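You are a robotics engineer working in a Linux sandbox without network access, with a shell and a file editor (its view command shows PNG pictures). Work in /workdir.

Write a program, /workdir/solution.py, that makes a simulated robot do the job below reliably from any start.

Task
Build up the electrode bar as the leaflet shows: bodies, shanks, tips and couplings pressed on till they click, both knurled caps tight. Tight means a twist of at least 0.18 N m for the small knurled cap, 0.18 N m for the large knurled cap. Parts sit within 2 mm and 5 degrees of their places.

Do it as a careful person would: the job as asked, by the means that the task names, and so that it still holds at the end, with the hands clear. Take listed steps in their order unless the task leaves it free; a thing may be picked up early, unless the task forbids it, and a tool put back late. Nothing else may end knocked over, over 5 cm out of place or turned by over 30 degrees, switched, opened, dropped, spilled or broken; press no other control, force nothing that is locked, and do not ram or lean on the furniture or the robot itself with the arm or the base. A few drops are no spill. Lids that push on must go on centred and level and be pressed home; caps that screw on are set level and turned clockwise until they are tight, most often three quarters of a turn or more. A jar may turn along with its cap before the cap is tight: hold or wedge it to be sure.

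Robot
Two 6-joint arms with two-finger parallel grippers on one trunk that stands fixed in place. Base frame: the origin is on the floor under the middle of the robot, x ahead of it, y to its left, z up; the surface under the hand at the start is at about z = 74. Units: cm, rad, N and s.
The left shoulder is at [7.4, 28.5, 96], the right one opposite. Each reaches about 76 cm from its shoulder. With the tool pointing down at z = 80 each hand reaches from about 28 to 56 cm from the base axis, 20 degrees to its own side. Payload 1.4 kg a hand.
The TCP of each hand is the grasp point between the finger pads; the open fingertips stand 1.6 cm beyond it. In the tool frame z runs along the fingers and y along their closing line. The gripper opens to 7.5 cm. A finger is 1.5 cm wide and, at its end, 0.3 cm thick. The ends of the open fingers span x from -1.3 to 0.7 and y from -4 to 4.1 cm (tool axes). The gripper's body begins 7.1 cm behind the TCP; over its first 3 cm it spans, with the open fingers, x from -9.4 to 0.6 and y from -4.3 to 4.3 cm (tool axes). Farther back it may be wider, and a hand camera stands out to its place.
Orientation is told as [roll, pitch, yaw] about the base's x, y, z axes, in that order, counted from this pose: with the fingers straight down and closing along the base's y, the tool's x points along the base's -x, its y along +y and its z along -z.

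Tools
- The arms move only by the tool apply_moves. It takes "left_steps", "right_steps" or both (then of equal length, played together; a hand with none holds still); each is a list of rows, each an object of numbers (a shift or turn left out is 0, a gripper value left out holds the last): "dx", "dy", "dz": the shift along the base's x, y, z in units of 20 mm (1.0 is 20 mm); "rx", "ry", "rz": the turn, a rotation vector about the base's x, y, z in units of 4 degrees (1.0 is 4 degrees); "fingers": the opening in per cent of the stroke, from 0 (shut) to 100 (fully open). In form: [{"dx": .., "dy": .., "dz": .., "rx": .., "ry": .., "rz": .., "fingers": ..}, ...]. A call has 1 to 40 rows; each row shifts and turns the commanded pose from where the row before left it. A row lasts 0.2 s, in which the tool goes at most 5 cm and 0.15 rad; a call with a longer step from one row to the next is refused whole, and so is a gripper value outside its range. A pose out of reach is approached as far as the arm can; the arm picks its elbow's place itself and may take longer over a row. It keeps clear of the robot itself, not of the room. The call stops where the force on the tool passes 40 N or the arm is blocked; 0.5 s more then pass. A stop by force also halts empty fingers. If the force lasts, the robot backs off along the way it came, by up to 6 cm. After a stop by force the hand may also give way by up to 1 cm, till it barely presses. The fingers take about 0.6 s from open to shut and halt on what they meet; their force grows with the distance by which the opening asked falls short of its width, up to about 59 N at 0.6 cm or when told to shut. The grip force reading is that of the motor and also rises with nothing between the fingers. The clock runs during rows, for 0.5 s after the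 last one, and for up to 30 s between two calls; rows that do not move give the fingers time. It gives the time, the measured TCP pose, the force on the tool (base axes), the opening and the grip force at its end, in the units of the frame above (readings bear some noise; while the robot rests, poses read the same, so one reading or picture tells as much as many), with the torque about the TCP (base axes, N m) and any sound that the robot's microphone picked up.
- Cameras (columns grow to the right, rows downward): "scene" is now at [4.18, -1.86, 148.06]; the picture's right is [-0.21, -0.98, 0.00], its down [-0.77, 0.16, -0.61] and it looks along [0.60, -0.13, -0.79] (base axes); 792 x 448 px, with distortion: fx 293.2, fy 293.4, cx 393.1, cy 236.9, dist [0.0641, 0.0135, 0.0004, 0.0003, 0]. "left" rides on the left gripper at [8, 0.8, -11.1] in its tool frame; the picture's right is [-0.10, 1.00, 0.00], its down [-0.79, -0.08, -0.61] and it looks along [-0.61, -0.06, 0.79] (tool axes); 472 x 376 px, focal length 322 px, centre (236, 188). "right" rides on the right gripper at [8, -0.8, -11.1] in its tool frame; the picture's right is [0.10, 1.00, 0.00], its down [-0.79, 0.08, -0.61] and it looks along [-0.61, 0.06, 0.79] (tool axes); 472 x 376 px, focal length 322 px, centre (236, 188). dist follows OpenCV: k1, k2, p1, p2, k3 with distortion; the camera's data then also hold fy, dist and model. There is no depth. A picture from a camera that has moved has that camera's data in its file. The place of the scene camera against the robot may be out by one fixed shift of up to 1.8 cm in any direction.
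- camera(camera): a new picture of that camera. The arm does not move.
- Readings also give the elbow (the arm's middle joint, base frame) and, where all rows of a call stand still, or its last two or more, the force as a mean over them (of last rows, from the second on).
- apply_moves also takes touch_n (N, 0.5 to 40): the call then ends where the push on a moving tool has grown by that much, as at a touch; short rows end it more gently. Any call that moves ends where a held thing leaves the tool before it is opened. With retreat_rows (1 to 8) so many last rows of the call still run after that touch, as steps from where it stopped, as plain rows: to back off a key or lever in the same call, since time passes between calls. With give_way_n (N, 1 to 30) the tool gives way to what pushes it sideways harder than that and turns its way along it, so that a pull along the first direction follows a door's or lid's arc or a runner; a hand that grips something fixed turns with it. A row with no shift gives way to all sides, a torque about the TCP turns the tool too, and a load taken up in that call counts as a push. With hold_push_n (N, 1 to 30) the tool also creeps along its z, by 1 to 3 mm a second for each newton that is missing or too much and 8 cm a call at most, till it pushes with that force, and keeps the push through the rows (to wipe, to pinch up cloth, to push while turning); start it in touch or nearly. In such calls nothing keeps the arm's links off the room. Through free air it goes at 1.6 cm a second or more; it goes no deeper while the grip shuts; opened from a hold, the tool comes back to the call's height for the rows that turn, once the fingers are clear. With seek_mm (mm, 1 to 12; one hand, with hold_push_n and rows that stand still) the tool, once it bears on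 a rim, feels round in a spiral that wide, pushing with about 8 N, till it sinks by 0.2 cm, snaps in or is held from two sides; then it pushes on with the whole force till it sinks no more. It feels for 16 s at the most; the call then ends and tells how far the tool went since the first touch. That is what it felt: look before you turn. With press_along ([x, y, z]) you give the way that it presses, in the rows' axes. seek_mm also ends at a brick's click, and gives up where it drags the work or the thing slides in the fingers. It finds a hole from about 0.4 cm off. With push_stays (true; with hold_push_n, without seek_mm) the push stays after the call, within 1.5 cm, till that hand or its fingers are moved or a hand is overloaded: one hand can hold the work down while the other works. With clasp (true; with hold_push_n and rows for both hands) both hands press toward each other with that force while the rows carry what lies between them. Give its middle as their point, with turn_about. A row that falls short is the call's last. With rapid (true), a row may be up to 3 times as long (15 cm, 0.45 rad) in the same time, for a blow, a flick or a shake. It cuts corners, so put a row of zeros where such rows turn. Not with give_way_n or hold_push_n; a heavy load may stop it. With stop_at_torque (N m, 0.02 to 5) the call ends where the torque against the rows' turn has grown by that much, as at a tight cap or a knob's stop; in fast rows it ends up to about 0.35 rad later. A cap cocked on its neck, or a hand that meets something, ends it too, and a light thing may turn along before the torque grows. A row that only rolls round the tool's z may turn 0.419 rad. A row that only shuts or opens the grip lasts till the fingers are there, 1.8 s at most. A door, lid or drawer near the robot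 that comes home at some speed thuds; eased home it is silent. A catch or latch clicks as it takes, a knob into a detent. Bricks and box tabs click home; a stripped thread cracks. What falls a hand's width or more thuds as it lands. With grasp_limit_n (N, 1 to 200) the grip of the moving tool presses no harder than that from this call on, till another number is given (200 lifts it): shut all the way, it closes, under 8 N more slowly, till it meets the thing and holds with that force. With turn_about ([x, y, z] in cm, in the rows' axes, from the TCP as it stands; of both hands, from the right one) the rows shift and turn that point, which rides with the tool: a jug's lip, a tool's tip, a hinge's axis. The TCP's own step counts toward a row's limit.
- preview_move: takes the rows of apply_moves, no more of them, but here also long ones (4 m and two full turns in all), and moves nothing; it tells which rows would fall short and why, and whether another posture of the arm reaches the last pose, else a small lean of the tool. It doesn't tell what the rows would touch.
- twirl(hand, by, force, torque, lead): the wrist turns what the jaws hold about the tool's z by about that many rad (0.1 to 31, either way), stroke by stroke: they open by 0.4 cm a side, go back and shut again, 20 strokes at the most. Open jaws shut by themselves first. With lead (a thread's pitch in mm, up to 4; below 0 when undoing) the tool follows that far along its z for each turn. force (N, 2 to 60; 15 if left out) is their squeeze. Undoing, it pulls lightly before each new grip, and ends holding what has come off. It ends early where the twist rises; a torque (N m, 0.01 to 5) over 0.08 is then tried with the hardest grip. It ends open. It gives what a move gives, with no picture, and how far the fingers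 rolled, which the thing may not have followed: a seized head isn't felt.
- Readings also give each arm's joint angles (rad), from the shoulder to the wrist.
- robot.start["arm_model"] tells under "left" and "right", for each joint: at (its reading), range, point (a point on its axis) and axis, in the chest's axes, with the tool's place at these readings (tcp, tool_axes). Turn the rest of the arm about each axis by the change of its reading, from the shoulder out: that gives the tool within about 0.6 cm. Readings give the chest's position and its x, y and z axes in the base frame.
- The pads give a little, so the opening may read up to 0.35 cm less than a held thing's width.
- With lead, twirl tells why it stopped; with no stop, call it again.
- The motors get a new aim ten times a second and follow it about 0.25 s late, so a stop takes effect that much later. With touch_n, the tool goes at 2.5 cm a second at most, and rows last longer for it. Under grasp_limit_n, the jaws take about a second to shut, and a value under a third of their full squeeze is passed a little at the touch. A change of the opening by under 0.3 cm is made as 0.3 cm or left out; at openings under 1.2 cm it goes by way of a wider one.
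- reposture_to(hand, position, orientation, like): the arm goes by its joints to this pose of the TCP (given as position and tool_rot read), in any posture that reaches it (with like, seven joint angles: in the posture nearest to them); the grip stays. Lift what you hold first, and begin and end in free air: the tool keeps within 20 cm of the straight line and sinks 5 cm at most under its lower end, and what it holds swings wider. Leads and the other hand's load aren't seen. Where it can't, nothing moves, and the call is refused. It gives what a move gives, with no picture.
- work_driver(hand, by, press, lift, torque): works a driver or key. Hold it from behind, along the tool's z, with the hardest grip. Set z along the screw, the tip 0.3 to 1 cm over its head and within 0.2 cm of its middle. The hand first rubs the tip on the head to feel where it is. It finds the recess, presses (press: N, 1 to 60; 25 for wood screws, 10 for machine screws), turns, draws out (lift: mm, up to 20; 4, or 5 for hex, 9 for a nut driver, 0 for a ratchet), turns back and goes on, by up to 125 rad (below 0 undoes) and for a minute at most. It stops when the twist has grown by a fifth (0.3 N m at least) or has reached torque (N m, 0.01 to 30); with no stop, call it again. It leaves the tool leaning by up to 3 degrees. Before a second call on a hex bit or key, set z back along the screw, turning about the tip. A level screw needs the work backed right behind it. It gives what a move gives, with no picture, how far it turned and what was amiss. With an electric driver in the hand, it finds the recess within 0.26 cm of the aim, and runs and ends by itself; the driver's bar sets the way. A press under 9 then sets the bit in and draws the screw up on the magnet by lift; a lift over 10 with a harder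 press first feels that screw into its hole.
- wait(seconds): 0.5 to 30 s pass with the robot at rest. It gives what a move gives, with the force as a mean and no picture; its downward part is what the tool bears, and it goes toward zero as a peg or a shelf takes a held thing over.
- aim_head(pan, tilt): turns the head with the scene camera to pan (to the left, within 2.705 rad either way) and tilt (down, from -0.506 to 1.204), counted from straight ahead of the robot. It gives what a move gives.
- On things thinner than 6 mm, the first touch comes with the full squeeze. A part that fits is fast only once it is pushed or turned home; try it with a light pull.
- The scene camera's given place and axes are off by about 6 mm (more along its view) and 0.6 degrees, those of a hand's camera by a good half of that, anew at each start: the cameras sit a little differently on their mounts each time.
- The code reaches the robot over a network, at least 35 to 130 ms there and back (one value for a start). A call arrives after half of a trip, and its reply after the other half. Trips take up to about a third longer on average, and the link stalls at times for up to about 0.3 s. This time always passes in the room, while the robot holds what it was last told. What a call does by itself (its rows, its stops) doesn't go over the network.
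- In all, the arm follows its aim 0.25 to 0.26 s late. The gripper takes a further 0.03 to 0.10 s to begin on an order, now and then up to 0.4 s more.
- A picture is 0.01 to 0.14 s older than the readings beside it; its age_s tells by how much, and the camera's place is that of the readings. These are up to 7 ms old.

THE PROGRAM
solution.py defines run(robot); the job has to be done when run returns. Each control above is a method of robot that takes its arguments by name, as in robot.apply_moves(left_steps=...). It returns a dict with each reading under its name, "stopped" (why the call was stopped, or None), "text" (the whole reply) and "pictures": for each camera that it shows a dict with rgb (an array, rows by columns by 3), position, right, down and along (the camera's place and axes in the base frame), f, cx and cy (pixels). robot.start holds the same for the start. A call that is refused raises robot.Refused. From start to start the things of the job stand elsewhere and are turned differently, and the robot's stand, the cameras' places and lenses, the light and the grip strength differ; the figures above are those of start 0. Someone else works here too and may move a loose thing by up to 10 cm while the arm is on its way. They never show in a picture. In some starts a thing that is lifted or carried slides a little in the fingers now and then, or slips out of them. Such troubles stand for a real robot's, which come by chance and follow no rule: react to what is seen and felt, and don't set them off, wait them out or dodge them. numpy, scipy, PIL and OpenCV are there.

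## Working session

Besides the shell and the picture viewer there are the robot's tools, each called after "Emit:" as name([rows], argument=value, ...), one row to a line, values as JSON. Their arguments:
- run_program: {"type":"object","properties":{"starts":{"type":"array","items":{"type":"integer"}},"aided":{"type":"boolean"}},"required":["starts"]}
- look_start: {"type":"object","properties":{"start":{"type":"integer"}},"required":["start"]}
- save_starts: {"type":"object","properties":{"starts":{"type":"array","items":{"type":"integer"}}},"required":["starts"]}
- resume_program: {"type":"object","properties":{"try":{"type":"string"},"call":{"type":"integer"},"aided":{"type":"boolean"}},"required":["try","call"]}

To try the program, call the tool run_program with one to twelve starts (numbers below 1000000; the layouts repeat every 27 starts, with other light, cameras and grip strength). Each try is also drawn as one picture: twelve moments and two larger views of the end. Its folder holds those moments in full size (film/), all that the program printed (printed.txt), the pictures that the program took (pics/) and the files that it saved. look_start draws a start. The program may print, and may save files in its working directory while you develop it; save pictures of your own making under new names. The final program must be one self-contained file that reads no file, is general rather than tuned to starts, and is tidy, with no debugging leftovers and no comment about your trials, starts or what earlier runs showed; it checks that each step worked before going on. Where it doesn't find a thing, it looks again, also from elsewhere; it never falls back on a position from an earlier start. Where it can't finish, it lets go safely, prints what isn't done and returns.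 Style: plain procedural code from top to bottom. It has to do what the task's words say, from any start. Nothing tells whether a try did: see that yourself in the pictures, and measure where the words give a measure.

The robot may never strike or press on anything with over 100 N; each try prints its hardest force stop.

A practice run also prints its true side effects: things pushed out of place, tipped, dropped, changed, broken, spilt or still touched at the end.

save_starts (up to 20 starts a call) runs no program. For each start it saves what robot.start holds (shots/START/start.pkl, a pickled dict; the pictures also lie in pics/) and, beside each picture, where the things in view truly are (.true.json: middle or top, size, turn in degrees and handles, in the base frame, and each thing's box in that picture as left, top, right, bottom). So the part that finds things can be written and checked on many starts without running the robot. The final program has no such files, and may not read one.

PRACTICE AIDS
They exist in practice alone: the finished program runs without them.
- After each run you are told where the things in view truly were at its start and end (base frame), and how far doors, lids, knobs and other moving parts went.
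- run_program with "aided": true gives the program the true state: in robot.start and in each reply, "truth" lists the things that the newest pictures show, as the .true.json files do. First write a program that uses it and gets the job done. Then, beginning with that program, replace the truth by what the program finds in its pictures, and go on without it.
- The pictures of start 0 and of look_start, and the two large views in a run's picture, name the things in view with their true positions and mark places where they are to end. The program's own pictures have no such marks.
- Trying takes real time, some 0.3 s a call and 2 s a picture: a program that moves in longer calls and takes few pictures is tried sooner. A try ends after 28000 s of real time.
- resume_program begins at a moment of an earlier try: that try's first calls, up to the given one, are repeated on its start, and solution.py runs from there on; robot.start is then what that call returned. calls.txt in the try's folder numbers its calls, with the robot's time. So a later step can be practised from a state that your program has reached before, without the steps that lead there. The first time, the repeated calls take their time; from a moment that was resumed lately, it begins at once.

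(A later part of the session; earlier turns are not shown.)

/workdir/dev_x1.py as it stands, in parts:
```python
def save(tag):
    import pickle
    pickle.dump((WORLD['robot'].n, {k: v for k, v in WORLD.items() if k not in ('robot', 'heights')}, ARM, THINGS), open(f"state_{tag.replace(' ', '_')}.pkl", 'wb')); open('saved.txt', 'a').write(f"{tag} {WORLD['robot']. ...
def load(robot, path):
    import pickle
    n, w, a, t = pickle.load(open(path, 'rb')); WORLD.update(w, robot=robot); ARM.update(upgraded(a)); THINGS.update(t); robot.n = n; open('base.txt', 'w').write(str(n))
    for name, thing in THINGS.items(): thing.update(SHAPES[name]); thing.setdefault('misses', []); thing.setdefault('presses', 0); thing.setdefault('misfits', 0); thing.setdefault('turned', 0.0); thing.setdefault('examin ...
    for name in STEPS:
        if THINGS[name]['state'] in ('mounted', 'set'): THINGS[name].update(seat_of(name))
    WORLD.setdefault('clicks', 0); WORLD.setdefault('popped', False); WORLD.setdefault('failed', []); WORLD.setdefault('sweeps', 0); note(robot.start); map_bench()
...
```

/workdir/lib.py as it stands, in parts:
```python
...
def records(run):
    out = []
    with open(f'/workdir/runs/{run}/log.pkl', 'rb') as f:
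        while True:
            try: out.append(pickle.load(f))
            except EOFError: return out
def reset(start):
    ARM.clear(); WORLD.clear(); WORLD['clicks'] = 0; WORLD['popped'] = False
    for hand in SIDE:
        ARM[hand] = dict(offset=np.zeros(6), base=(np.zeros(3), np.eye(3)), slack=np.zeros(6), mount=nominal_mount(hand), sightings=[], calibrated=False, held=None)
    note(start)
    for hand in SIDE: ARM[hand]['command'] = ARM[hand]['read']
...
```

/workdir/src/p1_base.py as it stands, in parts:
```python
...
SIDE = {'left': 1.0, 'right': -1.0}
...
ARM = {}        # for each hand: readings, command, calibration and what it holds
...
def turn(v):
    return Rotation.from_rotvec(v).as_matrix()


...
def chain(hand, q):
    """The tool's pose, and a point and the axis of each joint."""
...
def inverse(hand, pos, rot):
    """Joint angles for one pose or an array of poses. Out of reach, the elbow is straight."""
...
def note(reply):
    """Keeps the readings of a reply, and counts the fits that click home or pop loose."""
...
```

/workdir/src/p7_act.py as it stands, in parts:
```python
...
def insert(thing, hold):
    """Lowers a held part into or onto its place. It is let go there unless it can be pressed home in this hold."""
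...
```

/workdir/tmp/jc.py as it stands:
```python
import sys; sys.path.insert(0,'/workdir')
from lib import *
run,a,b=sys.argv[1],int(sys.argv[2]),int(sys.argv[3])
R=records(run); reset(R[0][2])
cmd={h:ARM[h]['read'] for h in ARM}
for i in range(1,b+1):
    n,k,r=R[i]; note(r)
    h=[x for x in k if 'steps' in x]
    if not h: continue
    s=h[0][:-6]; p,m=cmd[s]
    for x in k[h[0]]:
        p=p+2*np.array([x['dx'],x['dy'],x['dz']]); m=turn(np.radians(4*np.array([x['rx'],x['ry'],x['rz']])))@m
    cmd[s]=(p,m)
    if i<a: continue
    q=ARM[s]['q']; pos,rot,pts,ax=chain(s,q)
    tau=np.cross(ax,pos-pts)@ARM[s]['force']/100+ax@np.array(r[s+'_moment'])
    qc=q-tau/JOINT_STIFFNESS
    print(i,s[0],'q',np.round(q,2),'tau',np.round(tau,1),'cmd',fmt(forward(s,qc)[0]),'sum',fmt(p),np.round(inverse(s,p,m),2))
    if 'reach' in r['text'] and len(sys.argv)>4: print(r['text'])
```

```bash
cd /workdir; cat src/p6_look.py
```

```text
# ---------------------------------------------------------------------------------------------- looking round

def wake(robot):
    WORLD.update(robot=robot, lens={}, clicks=0, popped=False, failed=[], sweeps=0)
    for name, shape in SHAPES.items():
        THINGS[name] = dict(shape, name=name, state='lost', pos=np.zeros(3), rot=np.eye(3), sunk=0.0,
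                            upset=False, examined=False, misses=[], misfits=0, presses=0, turned=0.0)
    for hand in SIDE:
        ARM[hand] = dict(offset=np.zeros(6), base=(np.zeros(3), np.eye(3)), mount=nominal_mount(hand), sightings=[], calibrated=False,
                         slack=np.zeros(6), trim=np.zeros(6), held=None, weight=0.0, bearing=np.zeros(3))
    note(robot.start)
    for hand, arm in ARM.items():
        arm['command'] = arm['read']
        view = make_view(hand, robot.start['pictures'][hand])
        WORLD['lens'][hand] = dict(f=view['f'], centre=view['centre'], dist=None, size=view['image'].shape[:2])
        fit_mount(hand, [view])


def look(hand, points, distance, earlier=(), gap=0.0):
    """Takes a picture of these points with an empty hand."""
    park(OTHER[hand])
    for _ in range(4):
        station = viewpoint(hand, points, distance, earlier, gap)
        try:
            travel(hand, *station, gap)
        except Trouble:
            WORLD['failed'].append(WORLD['aim'])
            continue
        stay(hand, 1)
        return photograph(hand)
    raise Trouble(f"the {hand} hand can't get to a place to look from")


def patch(middle, half):
    """Points on the bench round a place."""
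    steps = np.linspace(-half, half, 5)
    return np.array([(middle[0] + x, middle[1] + y, TABLE + 1.5) for x in steps for y in steps])


def nearer_hand(point):
    return 'left' if point[1] > 0 else 'right'


def find_furniture(scene):
    """Finds the leaflet and the holders in a picture from the head."""
    place_view(scene)
    for name in FURNITURE:
        THINGS[name]['state'] = 'lost'
    for name in FURNITURE:
        search([name], [scene])
    map_bench()


def calibrate_hand(hand):
    """Looks at the bar from several sides to learn where the hand truly is. Gives the pictures."""
    arm, views = ARM[hand], []
    line = np.stack(np.meshgrid((-3, 3), np.linspace(-16, 16, 9), [BAR_TOP]), -1).reshape(-1, 3)
    for distance, gap in ((33, 7.5), (28, 1.4), (26, 3.5), (26, 1.4), (30, 1.4), (34, 1.4), (24, 2.5), (32, 2.5), (28, 2.5)):
        near = line[line[:, 1] * SIDE[hand] > (-20 if distance > 29 else -5)]
        views.append(look(hand, carried(*WORLD['bar'], near), distance, views, gap))
        fit_mount(hand, views)
        place_view(views[-1])
        sight_bar(views[-1], arm_mask(views[-1], 6))
        calibrate()
        arm['calibrated'] = len(arm['sightings']) > 3
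        if arm['calibrated']:
            return views
    raise Trouble(f"the {hand} hand can't be calibrated")


def shows(view, points):
    """Which of these points a picture shows well."""
    near = np.linalg.norm(points - view['pos'], axis=1) < 48
    return near & unmasked(framed(arm_mask(view, 10)), project(view, points)) & in_sight(points, view['pos'])


def sweep(hand, views):
    """Adds pictures till each free spot of the bench on this hand's side is in two of them."""
    x, y = np.meshgrid(np.arange(29, 77, 2.5), WORLD['bar'][0][1] + np.arange(-47.5, 46, 2.5))
    spots = np.stack([x, y, np.full(x.shape, TABLE + 1.2)], -1).reshape(-1, 3)
    spots = spots[(spots[:, 1] * SIDE[hand] > 0) & in_reach(spots, 72)]
    spots = spots[WORLD['heights'][(*heights_at(spots), 2)] < TABLE + 1]
    near = np.linalg.norm(spots[:, None] - spots, axis=2) < 13
    shown = [shows(view, spots) for view in views]
    need = 2.0 - sum(shown, np.zeros(len(spots)))
    for _ in range(12):
        wanted = near @ np.maximum(need, 0) ** 2
        if wanted.max() < 7:
            return
        chosen = near[wanted.argmax()] & (need > 0)
        earlier = [view for view, seen in zip(views, shown) if seen[chosen].mean() > 0.5]
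        views.append(look(hand, spots[chosen], (30, 25, 35)[WORLD['sweeps'] % 3], earlier))
        shown.append(shows(views[-1], spots))
        need -= np.maximum(shown[-1], 0.4 * chosen)


def review(view):
    """Loose things are lost where a picture shows the bare bench in their place, and nothing of their colour near it."""
    bare = (evidence(view, 'bench') > 0) & (arm_mask(view) == 0)
    for thing in THINGS.values():
        distance = np.linalg.norm(middle_of(thing) - view['pos'])
        if thing['state'] == 'loose' and thing['name'] != 'leaflet' and distance < 36 and in_picture(view, middle_of(thing), -2):
            area = paint(np.zeros(bare.shape, np.uint8), view, pieces_of(thing))
            left = (evidence(view, thing['colour']) > 0)[grown(area, int(view['f'] / distance)) > 0].sum()
            if bare[area > 0].mean() > 0.6 and left < 0.25 * area.sum():
                print('  review lost', thing['name'], off_truth(thing), snap(view, thing))  #D
                thing['state'] = 'lost'


def look_round():
    """Turns the head till it sees the bar. Gives that picture."""
    for pan in (-0.1, -0.5, 0.3):
        note(WORLD['robot'].aim_head(pan=pan, tilt=0.98))
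        scene = photograph('scene')
        if find_bar(scene):
            return scene
    raise Trouble('the bar is nowhere to be seen')


def survey():
    """Calibrates both hands and finds everything on the bench."""
    for hand in ('right', 'left'):
        must(play(hand, jointwise(hand, ARM[hand]['q'], readings_for(hand, *parking(hand)))))
    scene, views = look_round(), []
    find_furniture(scene)
    for hand in ARM:
        views += calibrate_hand(hand)
        for view in views:
            place_view(view)
        find_furniture(scene)
        sweep(hand, views)
    for name in FURNITURE:
        THINGS[name].update(settle(THINGS[name], views + [scene]))
    search(list(STEPS), views)
    found = [middle_of(thing)[:2] for thing in THINGS.values() if thing['state'] == 'loose' and thing['name'] != 'leaflet']
    WORLD['floor'] = ConvexHull(np.vstack(found + [bar_pieces()[1][:, :2]])).equations
    for thing in map(THINGS.get, lost_things()):
        with suppress(Trouble):
            if thing['state'] == 'lost':
                find_again(thing)
    map_bench()


def lost_things():
    return [name for name, thing in THINGS.items() if thing['state'] == 'lost' and name != 'leaflet']


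def find_again(thing):
    """Looks for a lost thing where it was last, then round that place, then all over the bench."""
    last = middle_of(THINGS['black holder'] if 'tube' in thing['name'] and not thing['pos'].any() else thing)
    views = []
    map_bench()
    for half, distance in ((6, 22), (12, 32), (12, 28)) if last[0] > 20 else ():
        views.append(look(nearer_hand(last), patch(last, half), distance, views))
        review(views[-1])
        thing['upset'] |= len(views) == 3
        search(lost_things(), views)
        if thing['state'] != 'lost':
            return
    for hand in ARM:
        park(hand)
    find_furniture(photograph('scene'))
    WORLD['sweeps'] += 1
    for hand in (nearer_hand(last), OTHER[nearer_hand(last)]):
        sweep(hand, views)
        thing['upset'] |= WORLD['sweeps'] > 1
        search(lost_things(), views)
        if thing['state'] != 'lost':
            return
    raise Trouble(f"the {thing['name']} is nowhere to be seen")


def examine(thing):
    """Takes close looks at a loose part, till it is plain how it lies. If it isn't there, it is lost."""
    views = []
    for _ in range(3):
        map_bench()
        points = np.vstack(pieces_of(thing))[::7]
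        views.append(look(nearer_hand(points[0]), points + 0.3 * UP, 19, views))
        review(views[-1])
        found = settle(thing, views)
        print('  examine', fmt(middle_of(found)), 'fit %.2f seen %.2f lead %.2f' % (found['fit'], found['seen'], found['lead']), off_truth(found), snap(views[-1], found))  #D
        plain = found['fit'] > 0.5 and found['seen'] > 0.4
        if plain:
            thing.update(found, state='loose', examined=True)
        sure = found['lead'] > 0.1 and (len(views) > 1 or thing['sunk'] or not near_blocks(points))
        if sure if plain else found['seen'] > 0.4:
            break
    if not plain:
        thing.update(state='lost', misses=thing['misses'] + [middle_of(thing)])
    search(lost_things(), views)
```

```bash
cd /workdir; python3 tmp/jc.py 048_start69 174 206 | cut -c1-200; python3 - <<'E'
import sys; sys.path.insert(0,'/workdir')
from lib import *
R=records('048_start69')
for i in (185,186,198,199,200): print(i, R[i][2]['time'], R[i][2].get('right_position'), R[i][2].get('right_force'), {k:v for k,v in R[i][1].items() if 'steps' not in k})
print(R[199][2]['text'])
E
```

```text
174 r q [0.27 1.06 1.18 0.73 0.96 1.86] tau [-0.7 -0.8 -1.2 -0.7  0.1  0.2] cmd (50.9 -3.80 78.9) sum (53.0 -3.74 80.0) [0.27 1.07 1.17 0.74 0.96 1.85]
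175 r q [0.22 1.   1.21 0.81 0.95 1.8 ] tau [-0.5  0.3 -0.7 -0.7  0.3  0.2] cmd (51.0 -5.77 82.6) sum (52.9 -6.14 82.9) [0.22 1.   1.19 0.83 0.95 1.79]
177 r q [ 0.52  0.96  0.97  0.92  1.63 -0.04] tau [ 0.1  2.3  3.5  2.6 -0.1  0.1] cmd (57.8 -1.71 88.7) sum (52.0 -4.82 84.2) [ 0.52  0.99  0.91  0.93  1.63 -0.05]
178 r q [ 0.52  0.96  0.97  0.91  1.62 -0.05] tau [-0.1  1.5  2.8  2.3  0.   0. ] cmd (56.9 -1.77 87.8) sum (52.0 -4.82 84.2) [ 0.52  0.99  0.91  0.93  1.63 -0.05]
179 r q [ 0.52  1.02  0.86  0.96  1.63 -0.05] tau [-0.3  2.2  4.   3.5  0.1 -0. ] cmd (60.3 0.38 90.3) sum (52.6 -4.63 83.9) [ 0.52  1.03  0.83  0.96  1.63 -0.06]
180 r q [ 0.52  1.02  0.84  0.97  1.63 -0.05] tau [-1.3  0.3  0.9  0.9  0.4 -0.1] cmd (53.9 -1.75 85.3) sum (52.5 -4.37 84.2) [ 0.53  1.02  0.84  0.96  1.63 -0.06]
181 r q [ 0.52  1.02  0.87  0.95  1.63 -0.05] tau [ 0.4 -0.7 -1.3 -1.1 -0.1  0. ] cmd (49.7 -6.62 82.8) sum (52.3 -4.47 84.1) [ 0.53  1.01  0.87  0.95  1.63 -0.06]
182 r q [ 0.53  1.02  0.85  0.95  1.63 -0.05] tau [ 0.  -0.2 -0.6 -0.6  0.  -0. ] cmd (50.9 -5.28 83.7) sum (52.5 -4.34 84.7) [ 0.53  1.    0.87  0.94  1.63 -0.06]
183 r q [ 0.52  0.99  0.88  0.93  1.63 -0.05] tau [ 0.5  0.2 -0.  -0.2 -0.2  0.1] cmd (52.6 -5.32 84.7) sum (52.8 -4.57 84.9) [ 0.52  0.99  0.87  0.93  1.63 -0.06]
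184 r q [ 0.52  0.99  0.89  0.93  1.63 -0.05] tau [-0.   1.3  2.2  1.8  0.   0.1] cmd (56.9 -2.20 87.5) sum (52.7 -4.68 84.9) [ 0.52  0.99  0.87  0.94  1.63 -0.06]
185 r q [ 0.53  1.    0.88  0.94  1.63 -0.05] tau [-0.1  2.7  4.3  3.5  0.   0. ] cmd (60.3 0.20 90.9) sum (52.5 -4.55 84.5) [ 0.52  1.    0.87  0.94  1.63 -0.06]
187 r q [ 0.53  1.04  0.87  0.89  1.63 -0.05] tau [-0.6 -0.   0.2  0.3  0.2 -0.1] cmd (53.4 -2.89 82.9) sum (53.0 -3.86 82.3) [ 0.53  1.06  0.85  0.9   1.63 -0.05]
188 r q [ 0.52  1.04  0.87  0.9   1.63 -0.05] tau [-0.2  0.1  0.2  0.2  0.1 -0. ] cmd (53.5 -3.69 82.9) sum (53.3 -4.17 83.0) [ 0.52  1.04  0.85  0.9   1.63 -0.05]
189 r q [ 0.53  1.04  0.87  0.89  1.63 -0.05] tau [-0.3  0.1  0.1 -0.   0.1 -0. ] cmd (53.0 -3.81 82.8) sum (53.3 -4.05 83.0) [ 0.53  1.04  0.85  0.9   1.63 -0.05]
190 r q [ 0.53  1.04  0.87  0.9   1.63 -0.05] tau [-0.3 -0.4 -0.8 -0.7  0.1 -0. ] cmd (51.2 -4.75 82.1) sum (53.2 -4.03 83.0) [ 0.53  1.04  0.85  0.9   1.63 -0.05]
191 r q [ 0.53  1.04  0.86  0.9   1.63 -0.05] tau [ 0.3 -0.6 -0.5 -0.2 -0.1  0. ] cmd (52.6 -4.67 82.2) sum (53.2 -4.02 82.8) [ 0.53  1.05  0.85  0.9   1.63 -0.05]
192 r q [ 0.53  1.04  0.87  0.89  1.63 -0.05] tau [ 0.2 -0.1  0.1  0.2 -0.  -0. ] cmd (53.5 -3.94 82.7) sum (53.2 -3.98 83.0) [ 0.53  1.04  0.85  0.9   1.63 -0.05]
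193 r q [ 0.53  1.09  0.82  0.89  1.63 -0.05] tau [ 0.1  0.2  0.3  0.2 -0.   0. ] cmd (54.3 -3.38 81.9) sum (53.7 -3.52 81.1) [ 0.53  1.11  0.81  0.89  1.63 -0.05]
194 r q [ 0.53  1.09  0.84  0.88  1.63 -0.05] tau [-0.2  0.3  0.  -0.1  0.1 -0. ] cmd (53.2 -3.51 81.6) sum (53.7 -3.49 81.6) [ 0.53  1.09  0.82  0.89  1.63 -0.05]
195 r q [ 0.53  1.1   0.8   0.91  1.63 -0.05] tau [-0.   0.   0.5  0.6  0.  -0. ] cmd (55.0 -2.71 82.2) sum (53.6 -3.63 81.6) [ 0.53  1.09  0.82  0.89  1.63 -0.05]
196 r q [ 0.53  1.09  0.83  0.88  1.63 -0.05] tau [-0.2 -0.3 -0.9 -0.9  0.1 -0. ] cmd (51.6 -4.65 80.7) sum (53.9 -3.58 81.6) [ 0.53  1.09  0.82  0.88  1.63 -0.05]
197 r q [ 0.53  1.1   0.81  0.9   1.63 -0.05] tau [-0.1  0.2  0.2  0.2  0.   0. ] cmd (54.1 -3.26 81.9) sum (53.8 -3.66 81.6) [ 0.53  1.09  0.82  0.89  1.63 -0.05]
198 r q [ 0.53  1.09  0.83  0.88  1.63 -0.05] tau [ 0.3 -0.3 -1.  -1.  -0.1  0. ] cmd (51.5 -5.39 80.4) sum (53.9 -3.62 81.7) [ 0.53  1.09  0.82  0.88  1.63 -0.05]
199 r q [ 0.53  1.09  0.82  0.84  1.63 -0.05] tau [ 0.5 -0.6 -0.9 -0.8 -0.2  0. ] cmd (53.1 -4.74 81.0) sum (53.9 -3.62 81.7) [ 0.53  1.09  0.82  0.88  1.63 -0.05]
200 r q [ 0.53  1.12  0.75  0.86  1.63 -0.05] tau [ 0.   0.1  0.2  0.1 -0.  -0. ] cmd (55.7 -2.57 82.2) sum (55.4 -2.82 81.7) [ 0.52  1.14  0.73  0.87  1.63 -0.06]
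201 r q [ 0.53  1.13  0.74  0.87  1.63 -0.05] tau [-0.1  0.4  0.5  0.4 -0.   0. ] cmd (56.4 -2.18 82.7) sum (55.4 -2.82 81.7) [ 0.52  1.14  0.73  0.87  1.63 -0.06]
202 r q [ 0.52  1.06  0.76  0.92  1.63 -0.05] tau [ 0.  -1.7 -2.6 -2.3 -0.   0. ] cmd (49.2 -6.78 82.5) sum (54.8 -3.58 85.1) [ 0.52  1.05  0.77  0.92  1.63 -0.06]
203 r q [ 0.52  1.06  0.75  0.94  1.64 -0.05] tau [ 0.6  0.7  0.7  0.4 -0.2  0.1] cmd (56.1 -3.60 85.9) sum (54.8 -3.58 85.1) [ 0.52  1.05  0.77  0.92  1.63 -0.06]
204 r q [0.3  1.02 0.99 1.01 1.25 1.95] tau [ 0.4  0.2  0.7  0.7 -0.1 -0.1] cmd (56.2 -5.33 83.9) sum (54.4 -5.48 83.4) [0.3  1.02 0.99 1.01 1.25 1.95]
205 r q [0.3  1.02 0.99 1.01 1.25 1.95] tau [ 0.4  0.1  0.3  0.3 -0.  -0.1] cmd (55.1 -5.52 83.5) sum (54.4 -5.48 83.4) [0.3  1.02 0.99 1.01 1.25 1.95]
206 r q [0.3  0.98 1.05 0.98 1.26 1.96] tau [ 0.5  0.8  0.7  0.3 -0.  -0. ] cmd (55.0 -5.65 84.2) sum (53.9 -5.59 83.6) [0.3  0.98 1.06 0.98 1.26 1.96]
185 296.8 [52.24, -4.6, 84.3] [-12.6, -7.1, -2.1] {}Traceback (most recent call last):
  File "<stdin>", line 4, in <module>
KeyError: 'time'
```

```bash
cd /workdir; cat > tmp/chat.py <<'E'
import sys; sys.path.insert(0,'/workdir')
from lib import *
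rows=[]
for d in sorted(sum([glob.glob(f'/workdir/runs/{r}_start*') for r in sys.argv[1:]],[])):
    run=os.path.basename(d)
    if not os.path.isdir(d): continue
    R=records(run); reset(R[0][2])
    for i in range(1,len(R)-1):
        n,k,r=R[i]; note(r)
        h=[x for x in k if 'steps' in x]
        if not h or r['stopped']: continue
        s=h[0][:-6]; q=ARM[s]['q']; pos,rot,pts,ax=chain(s,q)
        tau=np.cross(ax,pos-pts)@ARM[s]['force']/100+ax@np.array(r[s+'_moment'])
        rows.append(np.r_[int(run.split('start')[1]),i,SIDE[s],q,tau,ARM[s]['force'],pos,R[i+1][0]=='camera',len(k[h[0]])])
np.save('tmp/chat.npy',np.array(rows))
E
python3 tmp/chat.py 047 048; python3 - <<'E'
import numpy as np
np.set_printoptions(precision=2,suppress=True,linewidth=200)
A=np.load('/workdir/tmp/chat.npy'); q=A[:,3:9]; tau=A[:,9:15]; F=A[:,15:18]
free=(np.abs(F[:,2])<4)|(A[:,21]>0)
b=q[:,2]-.24
print(len(A),free.sum())
print('rows bend, cols q3 (wrist pitch): share with |tau3|>1.0 (count)')
e3=[-1.6,-.3,0.2,0.5,0.8,1.0,1.2,1.4,1.6]
print(' '*10,e3)
for lo,hi in zip([0,.4,.5,.6,.7,.8,.9,1,1.2,1.5,2],[.4,.5,.6,.7,.8,.9,1,1.2,1.5,2,3]):
    print('%.1f-%.1f'%(lo,hi),' '.join('%4.2f(%4d)'%((np.abs(tau[m,3])>1.0).mean() if m.any() else 0,m.sum()) for a,c in zip(e3,e3[1:]) for m in [free&(b>=lo)&(b<hi)&(q[:,3]>=a)&(q[:,3]<c)]))
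print('rows bend, cols |q4-pi/2|')
e4=[0,.1,.2,.3,.45,.6,.8,1.6]; d=np.abs(q[:,4]-np.pi/2)
print(' '*10,e4)
for lo,hi in zip([0,.4,.5,.6,.7,.8,.9,1,1.2,1.5,2],[.4,.5,.6,.7,.8,.9,1,1.2,1.5,2,3]):
    print('%.1f-%.1f'%(lo,hi),' '.join('%4.2f(%4d)'%((np.abs(tau[m,3])>1.0).mean() if m.any() else 0,m.sum()) for a,c in zip(e4,e4[1:]) for m in [free&(b>=lo)&(b<hi)&(d>=a)&(d<c)]))
E
```

```text
23348 21430
rows bend, cols q3 (wrist pitch): share with |tau3|>1.0 (count)
           [-1.6, -0.3, 0.2, 0.5, 0.8, 1.0, 1.2, 1.4, 1.6]
0.0-0.4 0.00(   0) 0.00(   0) 0.25(   4) 0.22(  18) 0.58(  12) 0.46(  35) 0.55(  71) 0.50(   8)
0.4-0.5 0.00(   0) 0.10(  21) 0.00(  17) 0.26(  35) 0.41(  68) 0.43( 277) 0.43( 235) 0.58(  12)
0.5-0.6 0.00(   0) 0.00(   7) 0.15(  60) 0.33(  91) 0.30( 210) 0.35( 629) 0.33( 363) 0.19(  32)
0.6-0.7 0.00(   0) 0.15(  26) 0.19( 126) 0.28( 253) 0.35( 750) 0.30( 881) 0.29( 578) 0.10(  10)
0.7-0.8 0.00(   0) 0.09(  33) 0.16( 103) 0.21( 614) 0.23( 702) 0.24(1225) 0.23( 574) 0.08(  12)
0.8-0.9 0.00(   0) 0.25(  24) 0.19( 180) 0.16( 436) 0.25( 777) 0.20(1239) 0.16( 269) 0.00(  21)
0.9-1.0 0.00(   0) 0.05(  40) 0.12( 248) 0.17( 241) 0.19( 458) 0.20( 533) 0.10( 124) 0.12(   8)
1.0-1.2 0.00(   0) 0.07(  40) 0.11( 177) 0.12( 487) 0.11( 945) 0.13( 803) 0.13( 111) 0.12(  17)
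1.2-1.5 0.00(   6) 0.06( 150) 0.05( 405) 0.05( 766) 0.10( 611) 0.07( 229) 0.05( 146) 0.04(  92)
1.5-2.0 0.00( 153) 0.02( 403) 0.02( 696) 0.04(1033) 0.05( 264) 0.05( 141) 0.05( 517) 0.04( 141)
2.0-3.0 0.01( 181) 0.00( 129) 0.01(  70) 0.08(  24) 0.33(   3) 0.00(   0) 0.00(   0) 0.00(   0)
rows bend, cols |q4-pi/2|
           [0, 0.1, 0.2, 0.3, 0.45, 0.6, 0.8, 1.6]
0.0-0.4 0.48(  90) 0.46(  13) 0.53(  15) 0.83(   6) 0.50(   6) 0.33(  18) 0.00(   0)
0.4-0.5 0.40( 290) 0.48( 168) 0.27( 102) 0.40(  62) 0.43(  14) 0.40(  20) 0.33(   9)
0.5-0.6 0.34( 449) 0.35( 292) 0.30( 358) 0.34( 157) 0.28(  83) 0.27(  11) 0.12(  42)
0.6-0.7 0.33( 798) 0.28( 526) 0.28( 415) 0.34( 591) 0.32( 111) 0.27(  56) 0.12( 127)
0.7-0.8 0.26(1286) 0.27( 470) 0.23( 336) 0.24( 466) 0.16( 116) 0.10( 358) 0.11( 231)
0.8-0.9 0.22(1243) 0.21( 464) 0.19( 357) 0.21( 354) 0.13( 119) 0.14( 187) 0.12( 222)
0.9-1.0 0.19( 677) 0.22( 285) 0.13( 136) 0.20( 188) 0.15( 114) 0.07( 175) 0.05(  77)
1.0-1.2 0.14( 989) 0.14( 384) 0.15( 183) 0.11( 231) 0.09( 150) 0.06( 528) 0.05( 115)
1.2-1.5 0.09( 545) 0.09( 362) 0.05( 298) 0.07( 280) 0.10( 204) 0.04( 241) 0.02( 475)
1.5-2.0 0.04(1353) 0.05( 326) 0.08( 266) 0.03( 424) 0.02( 232) 0.01( 294) 0.01( 453)
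2.0-3.0 0.10(  31) 0.00(  33) 0.01(  79) 0.01( 112) 0.00(  65) 0.00(  57) 0.00(  30)
```

```bash
cd /workdir; cat > tmp/lag.py <<'E'
import sys; sys.path.insert(0,'/workdir')
from lib import *
rows=[]
for d in sorted(sum([glob.glob(f'/workdir/runs/{r}_start*') for r in sys.argv[1:]],[])):
    run=os.path.basename(d)
    if not os.path.isdir(d): continue
    R=records(run); reset(R[0][2]); cmd={h:ARM[h]['read'] for h in ARM}; ok={h:True for h in ARM}; since={h:0 for h in ARM}
    for i in range(1,len(R)-1):
        n,k,r=R[i]; note(r)
        h=[x for x in k if 'steps' in x]
        if not h: continue
        s=h[0][:-6]; p,m=cmd[s]; q0=inverse(s,p,m); L=0
        for x in k[h[0]]:
            st=2*np.array([x['dx'],x['dy'],x['dz']]); L+=np.linalg.norm(st)
            p=p+st; m=turn(np.radians(4*np.array([x['rx'],x['ry'],x['rz']])))@m
        cmd[s]=(p,m)
        if r['stopped'] or 'out of reach' in r['text']: ok[s]=False
        if not ok[s]: continue
        qc=inverse(s,p,m); since[s]=0 if np.abs(qc-q0).max()>0.3 else since[s]+1
        rows.append(np.r_[int(run.split('start')[1]),i,SIDE[s],ARM[s]['q'],qc-ARM[s]['q'],qc-q0,L,since[s],ARM[s]['force'],p-ARM[s]['read'][0],len(k[h[0]])])
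np.save('tmp/lag.npy',np.array(rows))
E
python3 tmp/lag.py 047 048; python3 - <<'E'
import numpy as np
np.set_printoptions(precision=2,suppress=True,linewidth=200)
A=np.load('/workdir/tmp/lag.npy'); q=A[:,3:9]; e=np.degrees(A[:,9:15]); L=A[:,21]; since=A[:,22]; F=A[:,23:26]; b=q[:,2]-.24
free=np.abs(F[:,2])<4
print(len(A))
for lo,hi in ((.25,.5),(.5,.7),(.7,.9),(.9,1.2),(1.2,3)):
    for name,c in (('travel',since==0),('stay1',(since==1)&(L==0)),('move1',(since==1)&(L>0)),('stay2+',(since>1)&(L==0)),('small',(since>1)&(L>0)&(L<.6)),('medium',(since>1)&(L>.6))):
        m=free&c&(b>=lo)&(b<hi)
        if m.sum()>3: print('%.1f-%.1f %7s n=%4d'%(lo,hi,name,m.sum()),'mean',e[m].mean(0),'sd',e[m].std(0),'p99 elbow %.1f'%np.percentile(np.abs(e[m,2]),99))
E
```

```text
13874
0.2-0.5  travel n= 104 mean [ 0.05  0.23  0.12 -0.11 -0.01 -0.07] sd [0.21 0.79 1.39 0.9  0.27 0.41] p99 elbow 3.6
0.2-0.5   stay1 n=  80 mean [ 0.01  0.15  0.03 -0.07 -0.04 -0.01] sd [0.19 0.57 1.27 0.8  0.29 0.33] p99 elbow 3.1
0.2-0.5   move1 n=  29 mean [ 0.12 -0.13  0.5  -0.4   0.05 -0.21] sd [0.22 1.01 1.54 0.91 0.32 0.49] p99 elbow 3.2
0.2-0.5  stay2+ n=  89 mean [ 0.06 -0.02  0.24 -0.21  0.02  0.02] sd [0.22 0.87 1.45 0.86 0.26 0.31] p99 elbow 3.7
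0.2-0.5   small n=  67 mean [ 0.08 -0.12  0.41 -0.35  0.01 -0.03] sd [0.27 1.   1.74 0.98 0.27 0.41] p99 elbow 3.8
0.2-0.5  medium n=  89 mean [ 0.04 -0.16  0.57 -0.31 -0.04  0.01] sd [0.2  0.9  1.51 1.03 0.21 0.25] p99 elbow 4.2
0.5-0.7  travel n= 456 mean [ 0.    0.4  -0.07  0.16 -0.02 -0.02] sd [0.24 0.85 1.28 0.89 0.4  0.37] p99 elbow 4.4
0.5-0.7   stay1 n= 199 mean [ 0.01  0.26 -0.13 -0.04 -0.01 -0.01] sd [0.17 0.65 1.14 0.7  0.28 0.3 ] p99 elbow 3.0
0.5-0.7   move1 n= 309 mean [ 0.03  0.05 -0.01  0.01 -0.01 -0.02] sd [0.29 0.81 1.28 0.81 0.38 0.4 ] p99 elbow 4.3
0.5-0.7  stay2+ n= 489 mean [ 0.02  0.03 -0.    0.03  0.    0.01] sd [0.25 0.75 1.23 0.82 0.29 0.32] p99 elbow 4.2
0.5-0.7   small n= 495 mean [-0.02  0.11 -0.27  0.14 -0.06 -0.04] sd [0.31 0.85 1.25 0.79 0.47 0.39] p99 elbow 4.1
0.5-0.7  medium n= 672 mean [ 0.    0.12  0.07  0.03  0.06 -0.02] sd [0.25 1.1  1.48 1.   0.43 0.34] p99 elbow 5.6
0.7-0.9  travel n= 555 mean [ 0.09  0.29  0.13  0.18 -0.03  0.14] sd [0.27 0.77 1.03 0.88 0.44 0.5 ] p99 elbow 2.9
0.7-0.9   stay1 n= 192 mean [ 0.03  0.2  -0.14 -0.06  0.06 -0.03] sd [0.18 0.57 0.88 0.55 0.33 0.33] p99 elbow 2.3
0.7-0.9   move1 n= 357 mean [ 0.11 -0.14  0.28 -0.13  0.01  0.07] sd [0.3  0.67 1.02 0.73 0.37 0.37] p99 elbow 2.8
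0.7-0.9  stay2+ n= 546 mean [ 0.08 -0.18  0.24 -0.07  0.02  0.08] sd [0.23 0.6  0.93 0.61 0.26 0.31] p99 elbow 2.8
0.7-0.9   small n= 897 mean [-0.26 -0.24 -0.23  0.19 -0.03 -0.37] sd [0.54 0.73 1.2  0.9  0.53 0.72] p99 elbow 3.2
0.7-0.9  medium n=1257 mean [-0.07 -0.08 -0.03 -0.01  0.04 -0.11] sd [0.37 0.73 1.   0.78 0.44 0.53] p99 elbow 2.8
0.9-1.2  travel n= 364 mean [-0.02  0.09  0.01 -0.06 -0.02 -0.04] sd [0.22 0.52 0.72 0.52 0.37 0.34] p99 elbow 2.0
0.9-1.2   stay1 n= 237 mean [-0.01  0.07 -0.09 -0.03 -0.02 -0.03] sd [0.19 0.5  0.67 0.46 0.3  0.3 ] p99 elbow 1.9
0.9-1.2   move1 n= 130 mean [-0.05 -0.04  0.09 -0.08 -0.02 -0.02] sd [0.29 0.49 0.64 0.57 0.48 0.4 ] p99 elbow 1.6
0.9-1.2  stay2+ n= 333 mean [-0.02 -0.04  0.04 -0.03  0.   -0.02] sd [0.19 0.45 0.6  0.46 0.23 0.27] p99 elbow 1.7
0.9-1.2   small n= 577 mean [-0.56 -0.47 -0.21  0.22 -0.21 -0.83] sd [0.69 0.69 0.94 0.88 0.65 0.85] p99 elbow 2.4
0.9-1.2  medium n= 961 mean [-0.24 -0.19 -0.11 -0.03 -0.12 -0.42] sd [0.51 0.76 0.82 0.78 0.53 0.74] p99 elbow 2.2
1.2-3.0  travel n= 854 mean [-0.06 -0.18  0.16 -0.05 -0.02 -0.06] sd [0.3  0.43 0.51 0.49 0.32 0.38] p99 elbow 1.5
1.2-3.0   stay1 n= 522 mean [-0.04 -0.17  0.15 -0.03 -0.04 -0.05] sd [0.3  0.42 0.47 0.41 0.28 0.38] p99 elbow 1.5
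1.2-3.0   move1 n= 190 mean [ 0.02 -0.17  0.03 -0.17  0.1  -0.01] sd [0.29 0.48 0.5  0.69 0.45 0.39] p99 elbow 1.2
1.2-3.0  stay2+ n= 420 mean [-0.01 -0.14  0.08 -0.05  0.   -0.01] sd [0.27 0.42 0.44 0.45 0.23 0.38] p99 elbow 1.3
1.2-3.0   small n= 485 mean [-0.15 -0.49  0.12 -0.56  0.15 -0.35] sd [0.37 0.53 0.67 0.9  0.61 0.68] p99 elbow 1.7
1.2-3.0  medium n=1062 mean [-0.04 -0.26  0.09 -0.36  0.04 -0.15] sd [0.29 0.64 0.52 0.76 0.51 0.53] p99 elbow 1.5
```

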